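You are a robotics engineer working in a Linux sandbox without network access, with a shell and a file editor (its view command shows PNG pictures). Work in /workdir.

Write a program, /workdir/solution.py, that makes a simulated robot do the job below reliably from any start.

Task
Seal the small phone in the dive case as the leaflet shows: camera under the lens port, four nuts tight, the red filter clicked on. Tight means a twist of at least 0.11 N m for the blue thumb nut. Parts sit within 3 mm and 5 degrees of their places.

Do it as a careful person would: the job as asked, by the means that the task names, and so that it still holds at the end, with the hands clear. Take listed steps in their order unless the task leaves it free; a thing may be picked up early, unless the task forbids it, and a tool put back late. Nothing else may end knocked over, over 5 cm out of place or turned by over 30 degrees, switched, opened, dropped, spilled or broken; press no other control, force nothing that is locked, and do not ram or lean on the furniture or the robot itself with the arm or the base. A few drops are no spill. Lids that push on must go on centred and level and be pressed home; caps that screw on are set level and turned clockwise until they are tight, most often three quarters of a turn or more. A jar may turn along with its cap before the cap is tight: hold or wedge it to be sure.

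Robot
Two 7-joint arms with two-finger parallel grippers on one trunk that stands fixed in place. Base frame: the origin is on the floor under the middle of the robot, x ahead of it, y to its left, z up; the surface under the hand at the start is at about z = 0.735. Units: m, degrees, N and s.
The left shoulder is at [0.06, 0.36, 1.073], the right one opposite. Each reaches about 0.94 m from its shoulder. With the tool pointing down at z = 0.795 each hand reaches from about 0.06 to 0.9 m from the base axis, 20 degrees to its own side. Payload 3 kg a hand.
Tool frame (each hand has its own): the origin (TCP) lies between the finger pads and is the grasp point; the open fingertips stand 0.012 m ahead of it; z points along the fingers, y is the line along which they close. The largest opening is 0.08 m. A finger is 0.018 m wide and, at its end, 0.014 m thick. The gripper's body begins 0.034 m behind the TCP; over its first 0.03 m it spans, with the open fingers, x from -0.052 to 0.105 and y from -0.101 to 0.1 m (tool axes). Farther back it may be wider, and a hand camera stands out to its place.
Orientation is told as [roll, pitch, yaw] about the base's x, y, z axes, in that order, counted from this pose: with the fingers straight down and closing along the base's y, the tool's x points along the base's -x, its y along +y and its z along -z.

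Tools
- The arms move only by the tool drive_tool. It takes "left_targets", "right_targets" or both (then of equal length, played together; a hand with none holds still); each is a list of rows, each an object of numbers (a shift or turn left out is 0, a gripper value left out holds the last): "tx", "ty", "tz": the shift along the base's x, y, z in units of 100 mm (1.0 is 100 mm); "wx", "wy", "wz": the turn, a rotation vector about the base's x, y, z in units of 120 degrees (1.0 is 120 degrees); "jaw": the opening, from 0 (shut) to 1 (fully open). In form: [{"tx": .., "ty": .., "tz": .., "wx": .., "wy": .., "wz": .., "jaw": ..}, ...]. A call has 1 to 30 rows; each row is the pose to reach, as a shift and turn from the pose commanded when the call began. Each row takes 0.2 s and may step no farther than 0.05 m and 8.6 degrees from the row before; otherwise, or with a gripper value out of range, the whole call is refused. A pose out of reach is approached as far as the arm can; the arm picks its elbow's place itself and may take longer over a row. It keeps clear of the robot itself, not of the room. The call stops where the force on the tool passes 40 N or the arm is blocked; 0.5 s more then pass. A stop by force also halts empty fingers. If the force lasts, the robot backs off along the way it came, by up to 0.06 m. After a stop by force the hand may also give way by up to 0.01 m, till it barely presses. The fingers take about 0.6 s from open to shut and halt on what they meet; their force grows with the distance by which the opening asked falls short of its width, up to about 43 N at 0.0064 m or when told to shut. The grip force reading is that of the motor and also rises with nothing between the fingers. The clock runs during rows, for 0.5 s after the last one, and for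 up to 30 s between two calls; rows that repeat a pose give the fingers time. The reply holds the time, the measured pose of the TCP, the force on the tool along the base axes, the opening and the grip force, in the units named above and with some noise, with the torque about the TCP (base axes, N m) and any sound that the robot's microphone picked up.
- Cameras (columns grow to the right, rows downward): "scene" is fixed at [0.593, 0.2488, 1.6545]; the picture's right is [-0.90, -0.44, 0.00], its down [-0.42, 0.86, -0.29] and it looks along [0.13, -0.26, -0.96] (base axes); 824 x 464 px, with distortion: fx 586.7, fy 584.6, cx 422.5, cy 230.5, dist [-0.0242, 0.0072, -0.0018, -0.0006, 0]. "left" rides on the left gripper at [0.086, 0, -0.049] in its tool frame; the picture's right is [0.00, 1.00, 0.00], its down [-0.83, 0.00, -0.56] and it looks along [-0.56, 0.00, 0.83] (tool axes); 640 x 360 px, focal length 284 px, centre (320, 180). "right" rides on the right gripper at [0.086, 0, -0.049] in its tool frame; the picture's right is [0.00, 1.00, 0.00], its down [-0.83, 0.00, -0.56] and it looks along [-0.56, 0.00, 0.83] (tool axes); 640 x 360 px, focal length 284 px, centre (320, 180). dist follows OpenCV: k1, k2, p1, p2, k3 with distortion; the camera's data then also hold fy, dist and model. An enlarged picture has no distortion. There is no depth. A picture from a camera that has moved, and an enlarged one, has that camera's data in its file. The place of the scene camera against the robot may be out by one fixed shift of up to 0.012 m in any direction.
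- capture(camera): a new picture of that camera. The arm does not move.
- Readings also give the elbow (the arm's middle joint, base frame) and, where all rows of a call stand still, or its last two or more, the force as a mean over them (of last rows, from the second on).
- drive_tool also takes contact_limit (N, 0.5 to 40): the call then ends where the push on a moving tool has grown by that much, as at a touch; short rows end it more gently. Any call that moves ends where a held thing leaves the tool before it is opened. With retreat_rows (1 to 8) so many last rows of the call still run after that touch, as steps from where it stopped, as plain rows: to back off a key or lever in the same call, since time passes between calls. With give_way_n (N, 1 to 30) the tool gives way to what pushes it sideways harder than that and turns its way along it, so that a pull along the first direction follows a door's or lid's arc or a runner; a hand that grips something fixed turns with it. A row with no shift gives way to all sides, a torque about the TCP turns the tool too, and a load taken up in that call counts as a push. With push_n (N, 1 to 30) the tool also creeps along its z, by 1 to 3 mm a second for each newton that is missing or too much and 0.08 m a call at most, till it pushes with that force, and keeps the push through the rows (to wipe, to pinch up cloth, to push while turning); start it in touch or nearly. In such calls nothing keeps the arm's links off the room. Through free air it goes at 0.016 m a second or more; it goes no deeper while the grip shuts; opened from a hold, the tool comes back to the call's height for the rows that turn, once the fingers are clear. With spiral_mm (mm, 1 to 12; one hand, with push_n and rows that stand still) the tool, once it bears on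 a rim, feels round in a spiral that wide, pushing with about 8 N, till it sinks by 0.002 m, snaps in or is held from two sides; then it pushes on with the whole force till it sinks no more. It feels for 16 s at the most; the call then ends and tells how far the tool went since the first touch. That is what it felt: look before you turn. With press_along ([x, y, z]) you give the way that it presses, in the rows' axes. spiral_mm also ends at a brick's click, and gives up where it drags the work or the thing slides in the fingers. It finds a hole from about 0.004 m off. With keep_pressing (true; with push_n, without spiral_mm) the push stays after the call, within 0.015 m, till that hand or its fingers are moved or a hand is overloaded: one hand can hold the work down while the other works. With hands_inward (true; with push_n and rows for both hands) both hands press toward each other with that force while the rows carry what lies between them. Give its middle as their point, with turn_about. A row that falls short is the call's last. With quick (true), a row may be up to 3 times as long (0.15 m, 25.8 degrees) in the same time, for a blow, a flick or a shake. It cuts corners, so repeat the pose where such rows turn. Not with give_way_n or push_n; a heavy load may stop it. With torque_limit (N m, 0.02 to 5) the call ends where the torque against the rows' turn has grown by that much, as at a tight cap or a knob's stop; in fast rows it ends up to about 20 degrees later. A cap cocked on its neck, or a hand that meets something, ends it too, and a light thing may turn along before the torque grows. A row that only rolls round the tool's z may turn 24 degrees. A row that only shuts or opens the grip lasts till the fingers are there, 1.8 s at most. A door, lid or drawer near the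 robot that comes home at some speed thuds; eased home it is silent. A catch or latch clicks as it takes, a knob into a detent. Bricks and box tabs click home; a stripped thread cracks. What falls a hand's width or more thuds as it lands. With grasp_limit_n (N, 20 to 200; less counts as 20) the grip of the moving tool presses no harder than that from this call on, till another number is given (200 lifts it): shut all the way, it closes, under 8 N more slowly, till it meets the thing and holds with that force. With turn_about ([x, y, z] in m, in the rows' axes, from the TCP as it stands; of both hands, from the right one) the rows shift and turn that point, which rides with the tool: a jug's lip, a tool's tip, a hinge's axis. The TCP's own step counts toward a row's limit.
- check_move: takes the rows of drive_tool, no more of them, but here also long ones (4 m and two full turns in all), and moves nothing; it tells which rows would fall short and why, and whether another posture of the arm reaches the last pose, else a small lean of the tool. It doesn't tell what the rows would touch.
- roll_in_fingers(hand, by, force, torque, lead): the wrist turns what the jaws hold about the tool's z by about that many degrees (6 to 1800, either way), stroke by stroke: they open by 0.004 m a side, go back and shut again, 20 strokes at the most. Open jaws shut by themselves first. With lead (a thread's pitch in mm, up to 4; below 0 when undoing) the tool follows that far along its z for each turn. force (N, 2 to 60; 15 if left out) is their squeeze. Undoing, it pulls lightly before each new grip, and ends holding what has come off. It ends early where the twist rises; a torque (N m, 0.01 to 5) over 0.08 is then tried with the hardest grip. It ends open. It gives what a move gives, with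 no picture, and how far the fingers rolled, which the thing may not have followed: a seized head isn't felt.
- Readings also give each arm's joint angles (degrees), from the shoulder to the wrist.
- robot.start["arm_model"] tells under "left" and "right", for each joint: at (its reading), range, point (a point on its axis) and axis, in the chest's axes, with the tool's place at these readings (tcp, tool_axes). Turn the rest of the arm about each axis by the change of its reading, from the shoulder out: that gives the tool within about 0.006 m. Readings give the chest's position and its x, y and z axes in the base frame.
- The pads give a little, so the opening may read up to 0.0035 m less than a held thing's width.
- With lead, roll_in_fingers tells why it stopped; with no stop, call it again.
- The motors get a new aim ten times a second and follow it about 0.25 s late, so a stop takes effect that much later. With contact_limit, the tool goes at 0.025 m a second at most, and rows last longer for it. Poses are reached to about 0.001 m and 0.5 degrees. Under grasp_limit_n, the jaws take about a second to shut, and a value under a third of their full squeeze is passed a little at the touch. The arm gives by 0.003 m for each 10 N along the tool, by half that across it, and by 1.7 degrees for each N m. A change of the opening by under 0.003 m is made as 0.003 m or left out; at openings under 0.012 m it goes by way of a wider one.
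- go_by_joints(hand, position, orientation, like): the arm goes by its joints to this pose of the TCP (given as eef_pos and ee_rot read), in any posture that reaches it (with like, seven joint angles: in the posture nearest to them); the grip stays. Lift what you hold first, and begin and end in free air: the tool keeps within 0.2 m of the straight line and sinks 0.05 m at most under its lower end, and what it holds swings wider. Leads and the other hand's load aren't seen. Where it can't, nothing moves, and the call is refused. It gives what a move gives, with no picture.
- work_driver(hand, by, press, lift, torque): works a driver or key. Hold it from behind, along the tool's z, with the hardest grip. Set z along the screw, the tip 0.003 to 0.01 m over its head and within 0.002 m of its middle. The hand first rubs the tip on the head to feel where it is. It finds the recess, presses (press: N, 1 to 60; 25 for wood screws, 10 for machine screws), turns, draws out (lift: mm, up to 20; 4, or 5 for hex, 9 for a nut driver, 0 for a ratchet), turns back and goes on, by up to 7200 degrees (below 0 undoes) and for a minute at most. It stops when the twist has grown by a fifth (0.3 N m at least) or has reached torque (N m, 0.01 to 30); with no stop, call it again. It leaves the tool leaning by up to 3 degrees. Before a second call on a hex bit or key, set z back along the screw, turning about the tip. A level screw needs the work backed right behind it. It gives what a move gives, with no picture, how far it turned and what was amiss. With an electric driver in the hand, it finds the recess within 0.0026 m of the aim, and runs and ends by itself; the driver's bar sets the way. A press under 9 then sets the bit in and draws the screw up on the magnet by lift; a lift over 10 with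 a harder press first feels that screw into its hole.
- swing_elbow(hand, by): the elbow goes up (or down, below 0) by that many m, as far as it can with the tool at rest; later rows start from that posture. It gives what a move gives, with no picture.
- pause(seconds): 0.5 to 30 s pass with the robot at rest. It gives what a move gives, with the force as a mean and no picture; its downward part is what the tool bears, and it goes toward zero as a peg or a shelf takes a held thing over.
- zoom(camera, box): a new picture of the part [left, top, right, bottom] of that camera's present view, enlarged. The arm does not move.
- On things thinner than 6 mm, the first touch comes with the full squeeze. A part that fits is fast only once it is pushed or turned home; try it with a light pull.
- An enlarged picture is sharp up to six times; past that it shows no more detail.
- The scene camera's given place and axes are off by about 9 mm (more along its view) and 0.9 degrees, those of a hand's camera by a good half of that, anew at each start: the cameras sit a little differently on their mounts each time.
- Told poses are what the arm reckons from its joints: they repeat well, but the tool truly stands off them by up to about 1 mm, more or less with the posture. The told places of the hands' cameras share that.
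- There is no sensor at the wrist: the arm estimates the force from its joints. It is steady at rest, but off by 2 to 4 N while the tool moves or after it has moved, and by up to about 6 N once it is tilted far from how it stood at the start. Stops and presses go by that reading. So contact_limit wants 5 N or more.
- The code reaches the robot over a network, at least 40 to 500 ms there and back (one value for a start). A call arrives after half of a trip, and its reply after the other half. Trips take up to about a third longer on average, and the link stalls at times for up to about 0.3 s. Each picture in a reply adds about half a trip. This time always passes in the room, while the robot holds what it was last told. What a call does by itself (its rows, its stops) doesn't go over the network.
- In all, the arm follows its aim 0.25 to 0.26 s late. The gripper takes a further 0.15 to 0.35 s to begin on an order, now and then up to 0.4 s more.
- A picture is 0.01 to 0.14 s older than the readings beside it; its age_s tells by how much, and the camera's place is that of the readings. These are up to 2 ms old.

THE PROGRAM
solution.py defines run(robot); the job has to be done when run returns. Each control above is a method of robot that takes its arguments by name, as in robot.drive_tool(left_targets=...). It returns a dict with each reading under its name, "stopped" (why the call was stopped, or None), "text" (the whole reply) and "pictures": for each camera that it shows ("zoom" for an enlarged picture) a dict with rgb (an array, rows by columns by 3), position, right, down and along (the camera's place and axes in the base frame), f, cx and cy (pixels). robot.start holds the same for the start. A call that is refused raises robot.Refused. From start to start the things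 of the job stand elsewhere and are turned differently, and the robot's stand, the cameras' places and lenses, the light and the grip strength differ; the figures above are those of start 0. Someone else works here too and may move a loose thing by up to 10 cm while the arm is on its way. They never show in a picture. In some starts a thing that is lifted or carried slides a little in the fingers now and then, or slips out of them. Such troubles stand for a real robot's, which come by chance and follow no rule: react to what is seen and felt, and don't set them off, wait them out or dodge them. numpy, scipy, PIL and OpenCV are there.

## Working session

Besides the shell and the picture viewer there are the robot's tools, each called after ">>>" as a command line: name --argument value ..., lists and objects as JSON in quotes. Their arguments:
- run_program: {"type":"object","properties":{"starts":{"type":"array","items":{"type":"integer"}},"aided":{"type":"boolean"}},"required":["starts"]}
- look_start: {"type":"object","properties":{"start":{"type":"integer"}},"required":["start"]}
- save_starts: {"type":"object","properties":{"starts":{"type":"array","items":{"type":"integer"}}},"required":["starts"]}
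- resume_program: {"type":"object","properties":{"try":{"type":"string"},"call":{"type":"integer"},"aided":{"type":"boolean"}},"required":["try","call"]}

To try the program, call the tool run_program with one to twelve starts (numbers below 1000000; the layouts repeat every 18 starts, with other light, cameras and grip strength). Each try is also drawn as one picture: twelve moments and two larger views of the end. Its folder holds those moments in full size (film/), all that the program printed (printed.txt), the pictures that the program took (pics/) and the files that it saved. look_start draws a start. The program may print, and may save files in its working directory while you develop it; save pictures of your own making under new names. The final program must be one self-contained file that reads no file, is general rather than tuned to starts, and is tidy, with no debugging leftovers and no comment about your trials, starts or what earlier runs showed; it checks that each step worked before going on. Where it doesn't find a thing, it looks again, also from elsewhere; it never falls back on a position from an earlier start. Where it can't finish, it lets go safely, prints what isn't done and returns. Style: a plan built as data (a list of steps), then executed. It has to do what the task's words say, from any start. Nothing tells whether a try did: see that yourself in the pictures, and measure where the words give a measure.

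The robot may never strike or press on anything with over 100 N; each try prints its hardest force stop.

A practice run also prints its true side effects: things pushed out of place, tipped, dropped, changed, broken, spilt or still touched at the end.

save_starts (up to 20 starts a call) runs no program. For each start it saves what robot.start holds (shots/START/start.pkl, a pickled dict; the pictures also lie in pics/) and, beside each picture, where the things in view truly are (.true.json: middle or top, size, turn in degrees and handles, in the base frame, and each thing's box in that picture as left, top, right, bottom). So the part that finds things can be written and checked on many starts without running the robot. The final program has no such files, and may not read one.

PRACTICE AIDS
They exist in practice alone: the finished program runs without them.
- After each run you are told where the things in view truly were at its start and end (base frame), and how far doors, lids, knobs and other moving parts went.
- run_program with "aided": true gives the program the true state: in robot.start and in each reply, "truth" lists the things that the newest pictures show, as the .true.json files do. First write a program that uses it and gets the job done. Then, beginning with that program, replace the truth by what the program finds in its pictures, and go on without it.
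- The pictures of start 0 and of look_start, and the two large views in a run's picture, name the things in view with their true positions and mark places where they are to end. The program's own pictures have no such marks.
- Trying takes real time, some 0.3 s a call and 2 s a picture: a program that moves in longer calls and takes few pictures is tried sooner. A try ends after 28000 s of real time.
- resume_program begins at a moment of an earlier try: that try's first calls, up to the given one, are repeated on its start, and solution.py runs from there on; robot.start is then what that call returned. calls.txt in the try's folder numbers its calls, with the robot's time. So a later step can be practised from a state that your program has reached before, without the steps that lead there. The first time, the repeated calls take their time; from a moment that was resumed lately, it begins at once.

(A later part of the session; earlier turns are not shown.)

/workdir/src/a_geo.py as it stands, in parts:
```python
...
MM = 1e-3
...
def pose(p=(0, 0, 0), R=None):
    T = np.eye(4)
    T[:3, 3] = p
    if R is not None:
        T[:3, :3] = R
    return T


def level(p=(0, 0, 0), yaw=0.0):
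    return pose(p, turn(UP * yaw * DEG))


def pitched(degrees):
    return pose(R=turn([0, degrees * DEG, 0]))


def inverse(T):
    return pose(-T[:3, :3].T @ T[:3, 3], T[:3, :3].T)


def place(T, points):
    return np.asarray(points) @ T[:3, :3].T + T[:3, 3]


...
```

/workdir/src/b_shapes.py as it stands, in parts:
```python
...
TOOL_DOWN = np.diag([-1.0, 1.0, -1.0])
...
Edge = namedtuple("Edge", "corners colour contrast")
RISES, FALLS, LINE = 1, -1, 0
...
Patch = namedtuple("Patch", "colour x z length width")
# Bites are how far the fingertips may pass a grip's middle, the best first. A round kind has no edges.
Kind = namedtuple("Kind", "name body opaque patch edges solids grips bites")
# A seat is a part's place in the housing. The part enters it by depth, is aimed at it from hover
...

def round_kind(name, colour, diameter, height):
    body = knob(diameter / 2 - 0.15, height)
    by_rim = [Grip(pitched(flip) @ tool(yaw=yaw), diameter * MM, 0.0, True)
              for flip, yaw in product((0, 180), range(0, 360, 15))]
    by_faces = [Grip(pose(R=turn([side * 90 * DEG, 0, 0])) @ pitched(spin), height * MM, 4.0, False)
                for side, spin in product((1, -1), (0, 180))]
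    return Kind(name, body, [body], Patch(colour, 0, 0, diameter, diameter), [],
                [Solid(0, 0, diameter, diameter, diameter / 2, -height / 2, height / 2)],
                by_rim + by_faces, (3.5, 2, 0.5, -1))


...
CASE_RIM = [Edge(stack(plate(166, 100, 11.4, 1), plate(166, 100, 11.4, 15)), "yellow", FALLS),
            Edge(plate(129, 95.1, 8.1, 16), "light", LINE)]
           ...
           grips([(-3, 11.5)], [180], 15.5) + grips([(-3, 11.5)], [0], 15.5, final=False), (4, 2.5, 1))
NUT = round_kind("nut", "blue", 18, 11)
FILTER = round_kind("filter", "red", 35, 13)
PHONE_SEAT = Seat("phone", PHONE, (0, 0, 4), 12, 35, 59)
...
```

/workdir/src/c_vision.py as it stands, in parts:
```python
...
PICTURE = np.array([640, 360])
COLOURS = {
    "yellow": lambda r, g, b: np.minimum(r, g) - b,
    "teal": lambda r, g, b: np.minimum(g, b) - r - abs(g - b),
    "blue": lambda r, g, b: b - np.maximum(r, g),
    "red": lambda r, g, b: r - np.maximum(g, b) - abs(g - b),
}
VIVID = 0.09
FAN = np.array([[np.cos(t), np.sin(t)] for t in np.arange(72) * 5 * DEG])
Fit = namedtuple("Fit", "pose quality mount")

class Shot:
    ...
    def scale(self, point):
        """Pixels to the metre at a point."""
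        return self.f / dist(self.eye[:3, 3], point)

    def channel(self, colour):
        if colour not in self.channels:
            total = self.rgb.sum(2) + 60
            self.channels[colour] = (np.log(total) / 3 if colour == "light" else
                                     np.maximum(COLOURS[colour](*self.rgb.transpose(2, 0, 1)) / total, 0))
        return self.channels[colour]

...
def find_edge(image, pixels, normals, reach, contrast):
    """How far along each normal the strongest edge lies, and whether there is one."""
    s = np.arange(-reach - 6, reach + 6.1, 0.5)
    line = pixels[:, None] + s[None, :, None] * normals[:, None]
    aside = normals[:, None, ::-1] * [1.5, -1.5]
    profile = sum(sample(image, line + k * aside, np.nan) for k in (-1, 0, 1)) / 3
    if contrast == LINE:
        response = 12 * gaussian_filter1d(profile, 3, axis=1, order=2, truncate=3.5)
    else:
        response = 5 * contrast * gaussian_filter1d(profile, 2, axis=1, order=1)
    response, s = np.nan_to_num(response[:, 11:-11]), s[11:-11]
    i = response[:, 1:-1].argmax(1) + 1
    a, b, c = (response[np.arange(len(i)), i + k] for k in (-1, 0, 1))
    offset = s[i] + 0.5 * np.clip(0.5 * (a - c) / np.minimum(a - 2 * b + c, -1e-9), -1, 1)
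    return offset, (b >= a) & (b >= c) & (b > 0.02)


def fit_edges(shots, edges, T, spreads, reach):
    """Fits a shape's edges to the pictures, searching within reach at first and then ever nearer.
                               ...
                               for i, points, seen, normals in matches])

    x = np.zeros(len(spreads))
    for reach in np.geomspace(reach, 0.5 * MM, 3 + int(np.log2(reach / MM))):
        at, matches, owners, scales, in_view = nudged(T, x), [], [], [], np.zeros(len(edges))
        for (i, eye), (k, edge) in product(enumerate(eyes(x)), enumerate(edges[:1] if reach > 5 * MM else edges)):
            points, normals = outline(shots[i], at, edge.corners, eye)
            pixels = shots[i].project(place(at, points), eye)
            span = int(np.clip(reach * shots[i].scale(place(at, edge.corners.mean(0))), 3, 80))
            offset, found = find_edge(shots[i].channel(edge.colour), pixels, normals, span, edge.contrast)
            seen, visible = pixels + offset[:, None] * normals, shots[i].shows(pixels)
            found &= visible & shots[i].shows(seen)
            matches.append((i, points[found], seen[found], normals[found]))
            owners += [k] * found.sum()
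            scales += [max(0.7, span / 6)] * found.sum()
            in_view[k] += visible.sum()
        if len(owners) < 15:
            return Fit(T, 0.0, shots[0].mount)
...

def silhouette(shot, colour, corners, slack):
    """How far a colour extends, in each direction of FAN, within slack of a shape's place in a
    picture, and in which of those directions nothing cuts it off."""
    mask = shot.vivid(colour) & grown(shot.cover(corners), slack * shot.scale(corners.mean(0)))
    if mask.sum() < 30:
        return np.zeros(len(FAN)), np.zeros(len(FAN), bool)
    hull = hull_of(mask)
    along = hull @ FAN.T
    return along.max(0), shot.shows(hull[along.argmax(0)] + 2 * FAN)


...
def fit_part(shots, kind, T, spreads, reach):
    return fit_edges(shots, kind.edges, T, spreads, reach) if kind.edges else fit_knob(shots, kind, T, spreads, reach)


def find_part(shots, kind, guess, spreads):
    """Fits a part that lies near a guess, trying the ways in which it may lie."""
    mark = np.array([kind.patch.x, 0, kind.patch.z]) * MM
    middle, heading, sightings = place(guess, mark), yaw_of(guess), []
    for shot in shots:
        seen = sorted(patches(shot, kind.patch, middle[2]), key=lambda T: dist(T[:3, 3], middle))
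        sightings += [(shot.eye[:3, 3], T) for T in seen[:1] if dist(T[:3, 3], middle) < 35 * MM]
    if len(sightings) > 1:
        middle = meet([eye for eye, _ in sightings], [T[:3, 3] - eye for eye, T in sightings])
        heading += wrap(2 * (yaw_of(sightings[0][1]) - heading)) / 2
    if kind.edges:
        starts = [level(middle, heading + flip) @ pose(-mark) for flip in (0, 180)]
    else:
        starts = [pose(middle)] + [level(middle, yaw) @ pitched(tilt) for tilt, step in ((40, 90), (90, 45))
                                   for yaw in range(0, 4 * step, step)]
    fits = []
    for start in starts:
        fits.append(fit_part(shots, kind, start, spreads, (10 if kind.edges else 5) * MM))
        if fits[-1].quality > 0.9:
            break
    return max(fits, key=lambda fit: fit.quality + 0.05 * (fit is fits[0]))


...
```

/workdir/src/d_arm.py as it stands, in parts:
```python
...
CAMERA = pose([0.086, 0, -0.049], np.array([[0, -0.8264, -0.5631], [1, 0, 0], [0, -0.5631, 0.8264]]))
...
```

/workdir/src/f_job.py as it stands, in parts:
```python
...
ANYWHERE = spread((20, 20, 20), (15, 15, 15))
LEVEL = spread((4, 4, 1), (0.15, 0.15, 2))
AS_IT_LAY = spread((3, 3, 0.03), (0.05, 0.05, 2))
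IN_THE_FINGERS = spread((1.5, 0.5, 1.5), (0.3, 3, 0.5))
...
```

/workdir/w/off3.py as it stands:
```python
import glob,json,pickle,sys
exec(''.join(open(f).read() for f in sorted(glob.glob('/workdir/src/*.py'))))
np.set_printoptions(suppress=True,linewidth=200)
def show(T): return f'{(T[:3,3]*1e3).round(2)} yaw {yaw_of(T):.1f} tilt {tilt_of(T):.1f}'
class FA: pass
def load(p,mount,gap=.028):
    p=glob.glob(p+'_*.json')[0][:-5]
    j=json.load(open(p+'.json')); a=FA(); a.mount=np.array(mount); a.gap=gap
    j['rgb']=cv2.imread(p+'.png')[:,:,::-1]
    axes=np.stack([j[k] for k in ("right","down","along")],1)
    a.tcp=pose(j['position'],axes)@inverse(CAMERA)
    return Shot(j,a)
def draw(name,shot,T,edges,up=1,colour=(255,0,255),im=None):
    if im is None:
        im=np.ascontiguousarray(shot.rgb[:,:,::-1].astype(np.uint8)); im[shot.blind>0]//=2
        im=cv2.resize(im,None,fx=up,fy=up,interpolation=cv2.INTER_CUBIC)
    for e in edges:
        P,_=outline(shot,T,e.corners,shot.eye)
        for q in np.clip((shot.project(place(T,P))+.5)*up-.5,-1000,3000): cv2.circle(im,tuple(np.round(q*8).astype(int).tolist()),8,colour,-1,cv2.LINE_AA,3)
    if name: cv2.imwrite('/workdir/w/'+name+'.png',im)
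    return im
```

View /workdir/w/v.png

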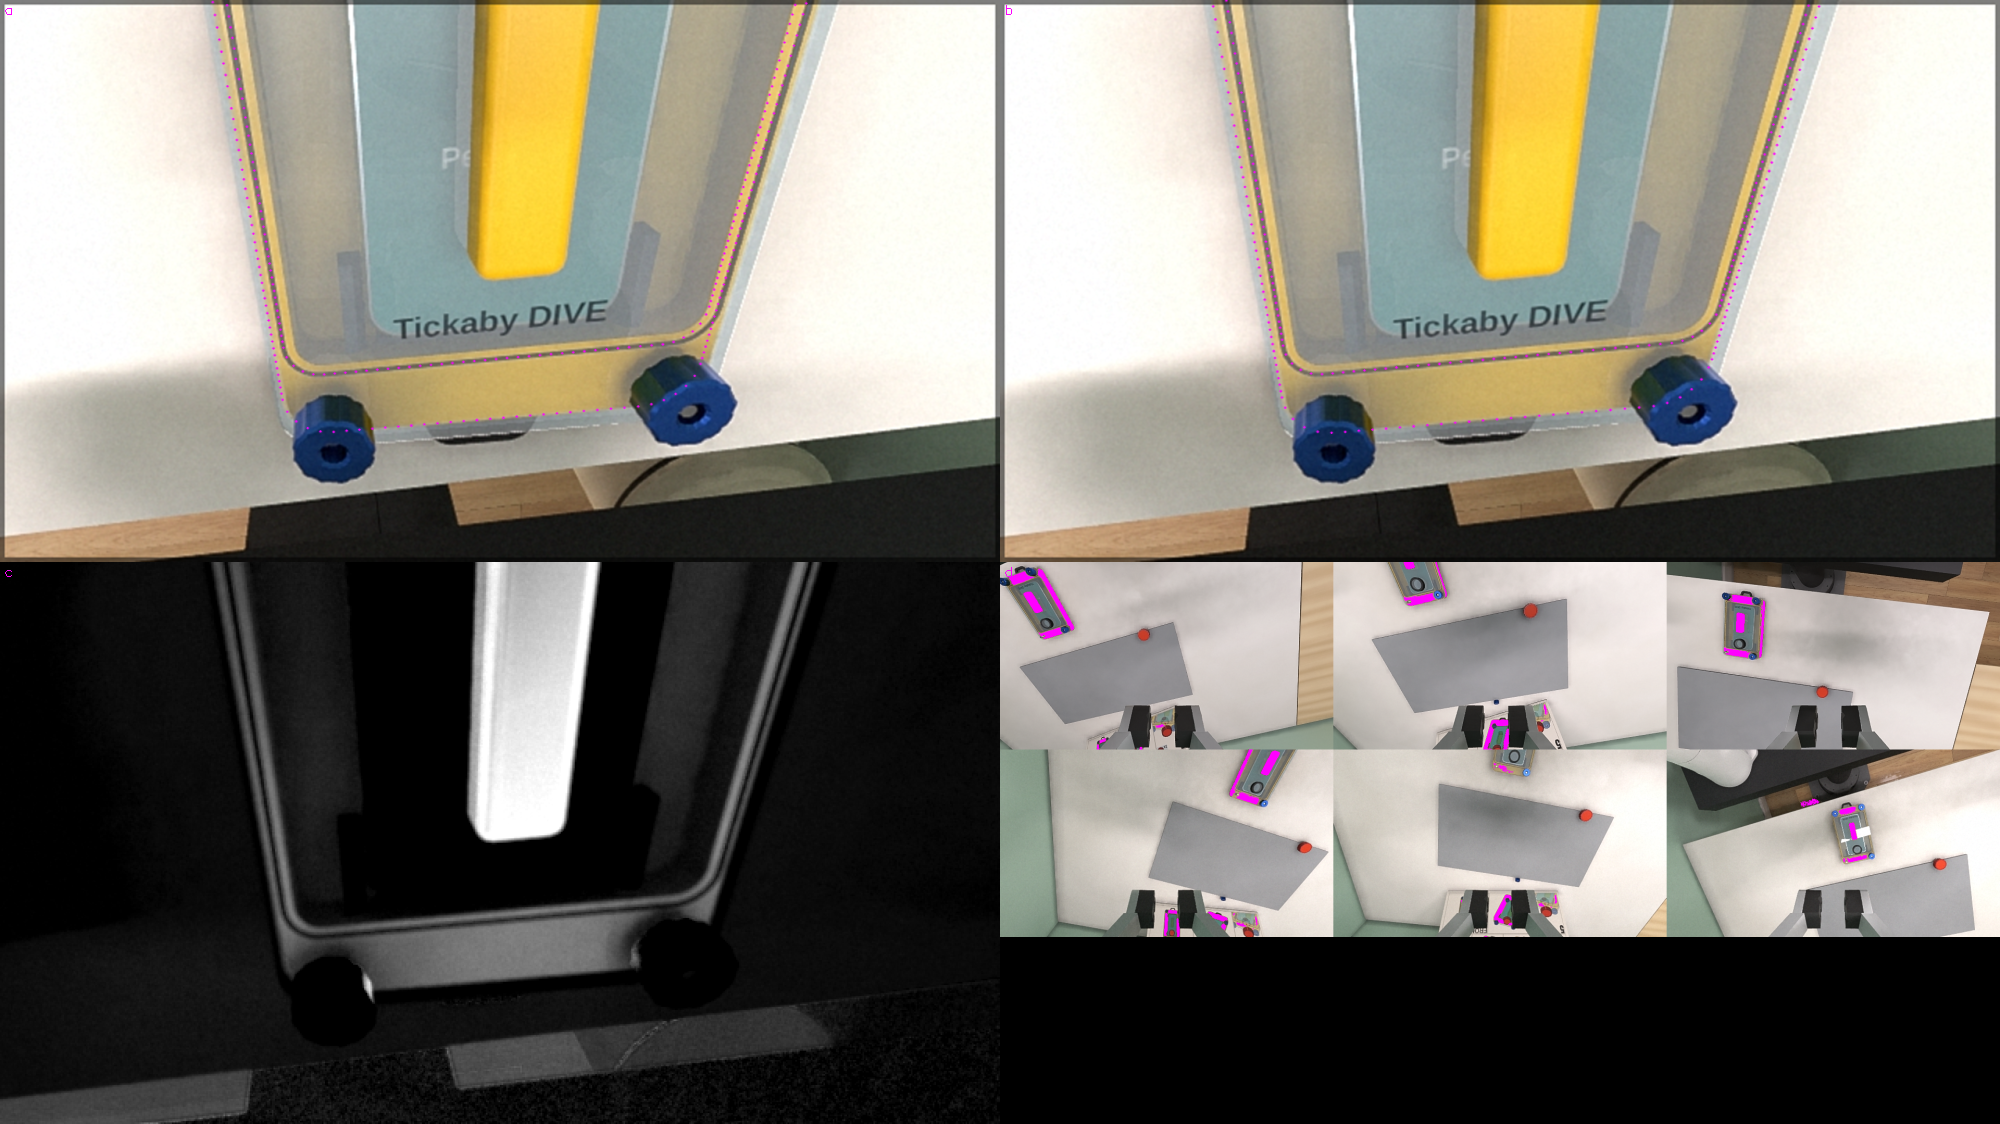

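View /workdir/w/d.png

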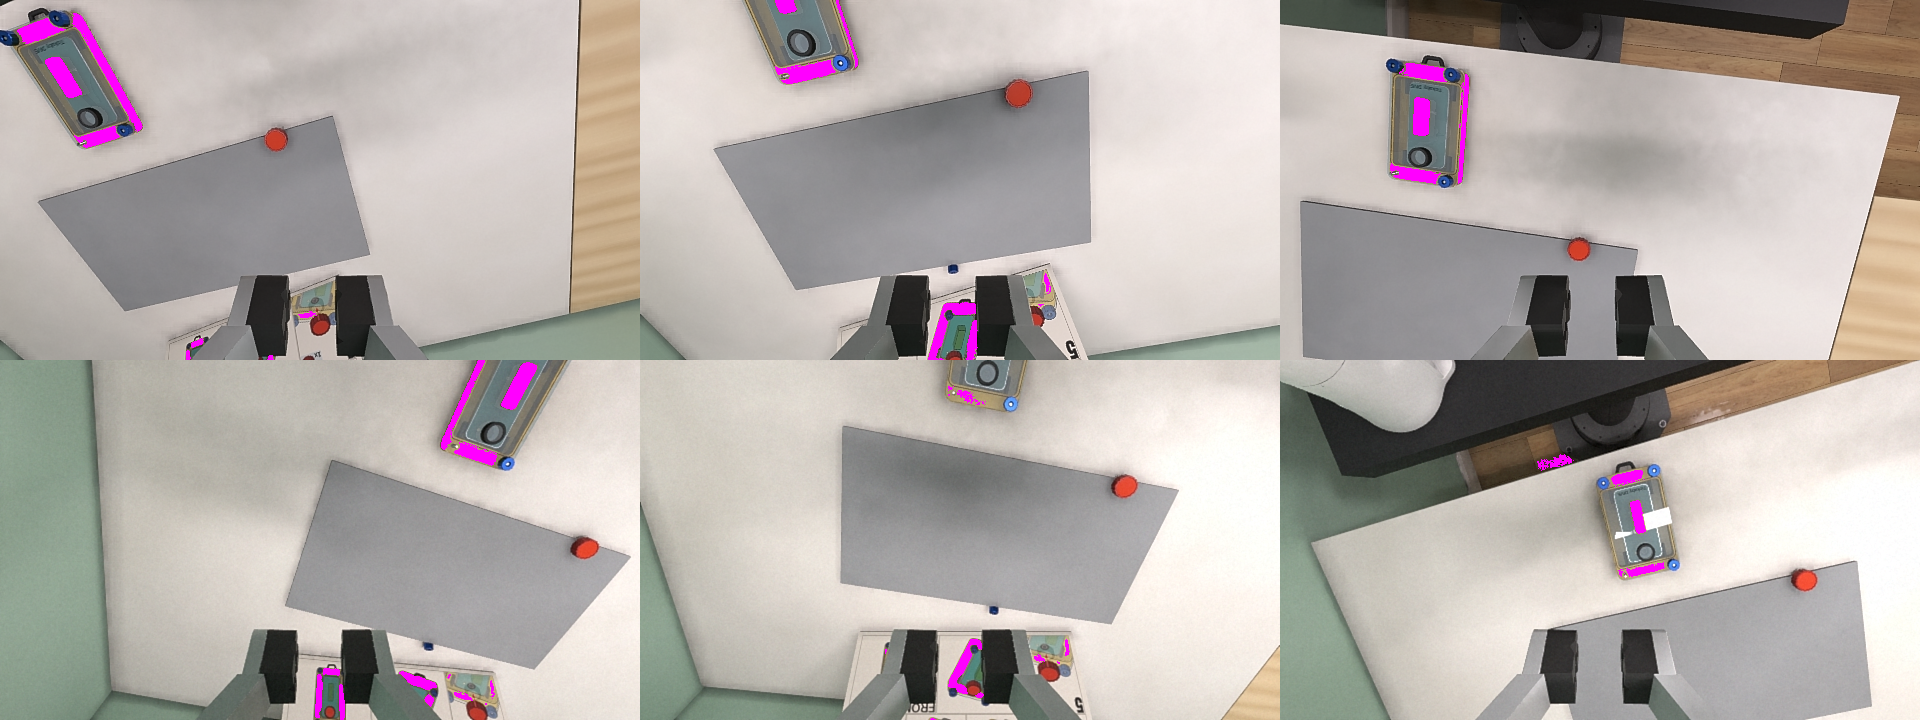

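```bash
cd /workdir; python - <<'EOF'
p='src/c_vision.py'; s=open(p).read()
a=s.index('COLOURS = {'); b=s.index('Fit = namedtuple')
s=s[:a]+'''COLOURS = {
    "yellow": lambda r, g, b: np.minimum(r, g) - b,
    "teal": lambda r, g, b: np.minimum(g, b) - r - abs(g - b),
    "blue": lambda r, g, b: b - np.maximum(r, g),
    "red": lambda r, g, b: r - np.maximum(g, b) - abs(g - b),
}
LIGHTS = {"light": (1 / 3, 1 / 3, 1 / 3), "red light": (1, 0, 0), "green light": (0, 1, 0)}
VIVID = 0.09
'''+s[b:]
a=s.index('        if colour not in self.channels:'); b=s.index('        return self.channels[colour]')
s=s[:a]+'''        if colour not in self.channels:
            self.channels[colour] = (np.log(self.rgb @ np.float32(LIGHTS[colour]) + 20) / 3 if colour in LIGHTS else
                                     np.maximum(COLOURS[colour](*self.rgb.transpose(2, 0, 1)), 0) / (self.rgb.sum(2) + 60))
'''+s[b:]
s=s.replace('''    """How far along each normal the strongest edge lies, and whether there is one."""''','''    """How far along each normal the edge lies, and whether there is one. Of a fading colour's
    strong edges the outermost counts."""''')
s=s.replace('''    i = response[:, 1:-1].argmax(1) + 1
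''','''    inner = response[:, 1:-1]
    peaks = (inner >= response[:, :-2]) & (inner >= response[:, 2:])
    strong = peaks & (inner >= (0.6 if contrast == FALLS else 1) * (inner * peaks).max(1, keepdims=True))
    i = (strong * np.arange(1, len(s) - 1)).argmax(1) + 1
''')
s=s.replace('''            span = int(np.clip(reach * shots[i].scale(place(at, edge.corners.mean(0))), 3, 80))
''','''            span = int(np.clip(reach * shots[i].scale(place(at, edge.corners.mean(0))), 3, 80))
''')
a=s.index('def silhouette'); b=s.index('def find_part')
s=s[:a]+s[b:]
s=s.replace('''    if kind.edges:
        starts = [level(middle, heading + flip) @ pose(-mark) for flip in (0, 180)]
    else:
        starts = [pose(middle)] + [level(middle, yaw) @ pitched(tilt) for tilt, step in ((40, 90), (90, 45))
                                   for yaw in range(0, 4 * step, step)]
''','''    if kind.round:
        starts = [pose(middle)] + [level(middle, yaw) @ pitched(tilt) for tilt, step in ((40, 90), (90, 45))
                                   for yaw in range(0, 4 * step, step)]
    else:
        starts = [level(middle, heading + flip) @ pose(-mark) for flip in (0, 180)]
''')
s=s.replace("fit_part(shots, kind, start, spreads, (10 if kind.edges else 5) * MM)","fit_edges(shots, kind.edges, start, spreads, (4 if kind.round else 10) * MM)")
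open(p,'w').write(s)

p='src/b_shapes.py'; s=open(p).read()
s=s.replace('''the best first. A round kind has no edges.
Kind = namedtuple("Kind", "name body opaque patch edges solids grips bites")''','''the best first.
Kind = namedtuple("Kind", "name body opaque patch edges solids grips bites round", defaults=[False])''')
s=s.replace('def round_kind(name, colour, diameter, height):','def round_kind(name, colour, absorbed, diameter, height):')
s=s.replace('Patch(colour, 0, 0, diameter, diameter), [],','Patch(colour, 0, 0, diameter, diameter), [Edge(body, absorbed, RISES)],')
s=s.replace('(3.5, 2, 0.5, -1))','(3.5, 2, 0.5, -1), True)')
s=s.replace('round_kind("nut", "blue", 18, 11)','round_kind("nut", "blue", "red light", 18, 11)').replace('round_kind("filter", "red", 35, 13)','round_kind("filter", "red", "green light", 35, 13)')
open(p,'w').write(s)
EOF
cat > w/t3.py <<'EOF'
exec(open('/workdir/w/off3.py').read())
d='/workdir/runs/021_start7/'; st=pickle.load(open(d+'state12.pkl','rb')); ML,MR=st['mount']
T=level([.3634,-.0643,.7341],-4.1)
s=load(d+'pics/416',MR); f=fit_edges([s],CASE_RIM,T,LEVEL,5*MM); print(show(f.pose),f.quality)
ims=[]
for ns,m,p in (((242,245),ML,(511.2,31.9,746.3)),((310,313),ML,(531.9,72,746.6)),((265,270),ML,(442.2,-20,766.3)),((301,305),MR,(442.8,-25.6,760.9)),((333,337),ML,(291.7,-94.4,766.4)),((367,371),MR,(288.8,-96.8,761.1)),((439,443),MR,(291.6,-27.3,761)),((477,481),MR,(291.2,-27.9,761.5))):
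    S=[load(d+f'pics/{n}',m) for n in ns]
    f=find_part(S,NUT,pose(np.array(p)*MM+[.003,-.002,.002]),ANYWHERE); print(ns,show(f.pose),round(f.quality,2))
    ims+=[draw(None,s,f.pose,NUT.edges,2)[160:560,440:840] for s in S]
for n,m,p in ((257,ML,(444.4,-19.4,810.8)),(325,ML,(291.6,-93.7,811)),(390,ML,(293.2,-21,810.6)),(249,ML,(511.2,31.9,746.3))):
    s=load(d+f'pics/{n}',m,.0165 if n!=249 else .03); T=pose(np.array(p)*MM,(s.told@inverse(CAMERA))[:3,:3]@TOOL_DOWN)
    f=fit_edges([s],NUT.edges,T,IN_THE_FINGERS if n!=249 else AS_IT_LAY,5*MM); print(n,show(f.pose),round(f.quality,2),place(inverse(s.told@inverse(CAMERA)),f.pose[:3,3])*1e3); ims.append(cv2.resize(draw(None,s,f.pose,NUT.edges,2)[:,280:1000],(400,400)))
cv2.imwrite('/workdir/w/v.png',np.vstack([np.hstack(ims[i:i+4]) for i in range(0,20,4)]))
EOF
python w/t3.py
```

```text
[363.63 -66.25 734.09] yaw -3.5 tilt 0.2 0.9016393442622951
(242, 245) [511.28  31.95 746.17] yaw 19.3 tilt 2.2 0.9
(310, 313) [531.92  71.94 746.35] yaw 10.7 tilt 4.5 0.79
(265, 270) [442.07 -20.25 765.86] yaw 4.6 tilt 7.0 0.7
(301, 305) [442.7  -26.04 760.93] yaw 17.0 tilt 2.4 0.81
(333, 337) [291.74 -94.16 766.36] yaw -1.7 tilt 1.6 0.84
(367, 371) [288.76 -96.73 760.93] yaw 22.1 tilt 1.6 0.85
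(439, 443) [291.53 -27.71 760.82] yaw 20.5 tilt 3.1 0.82
(477, 481) [291.4  -28.2  760.97] yaw 93.0 tilt 2.5 0.86
257 [443.53 -19.56 810.33] yaw -150.3 tilt 0.8 0.72 [-0.04109773 -0.94358498  7.72886533]
325 [292.   -93.99 810.8 ] yaw -33.9 tilt 1.1 0.74 [-0.60118251 -0.70560909  7.93088005]
390 [293.39 -21.13 810.66] yaw -34.1 tilt 2.3 0.77 [-0.72750313 -0.56289123  7.82769532]
249 [510.75  31.94 746.3 ] yaw -122.0 tilt 0.0 0.7 [-0.51268693 -0.72703949 43.5402976 ]
```

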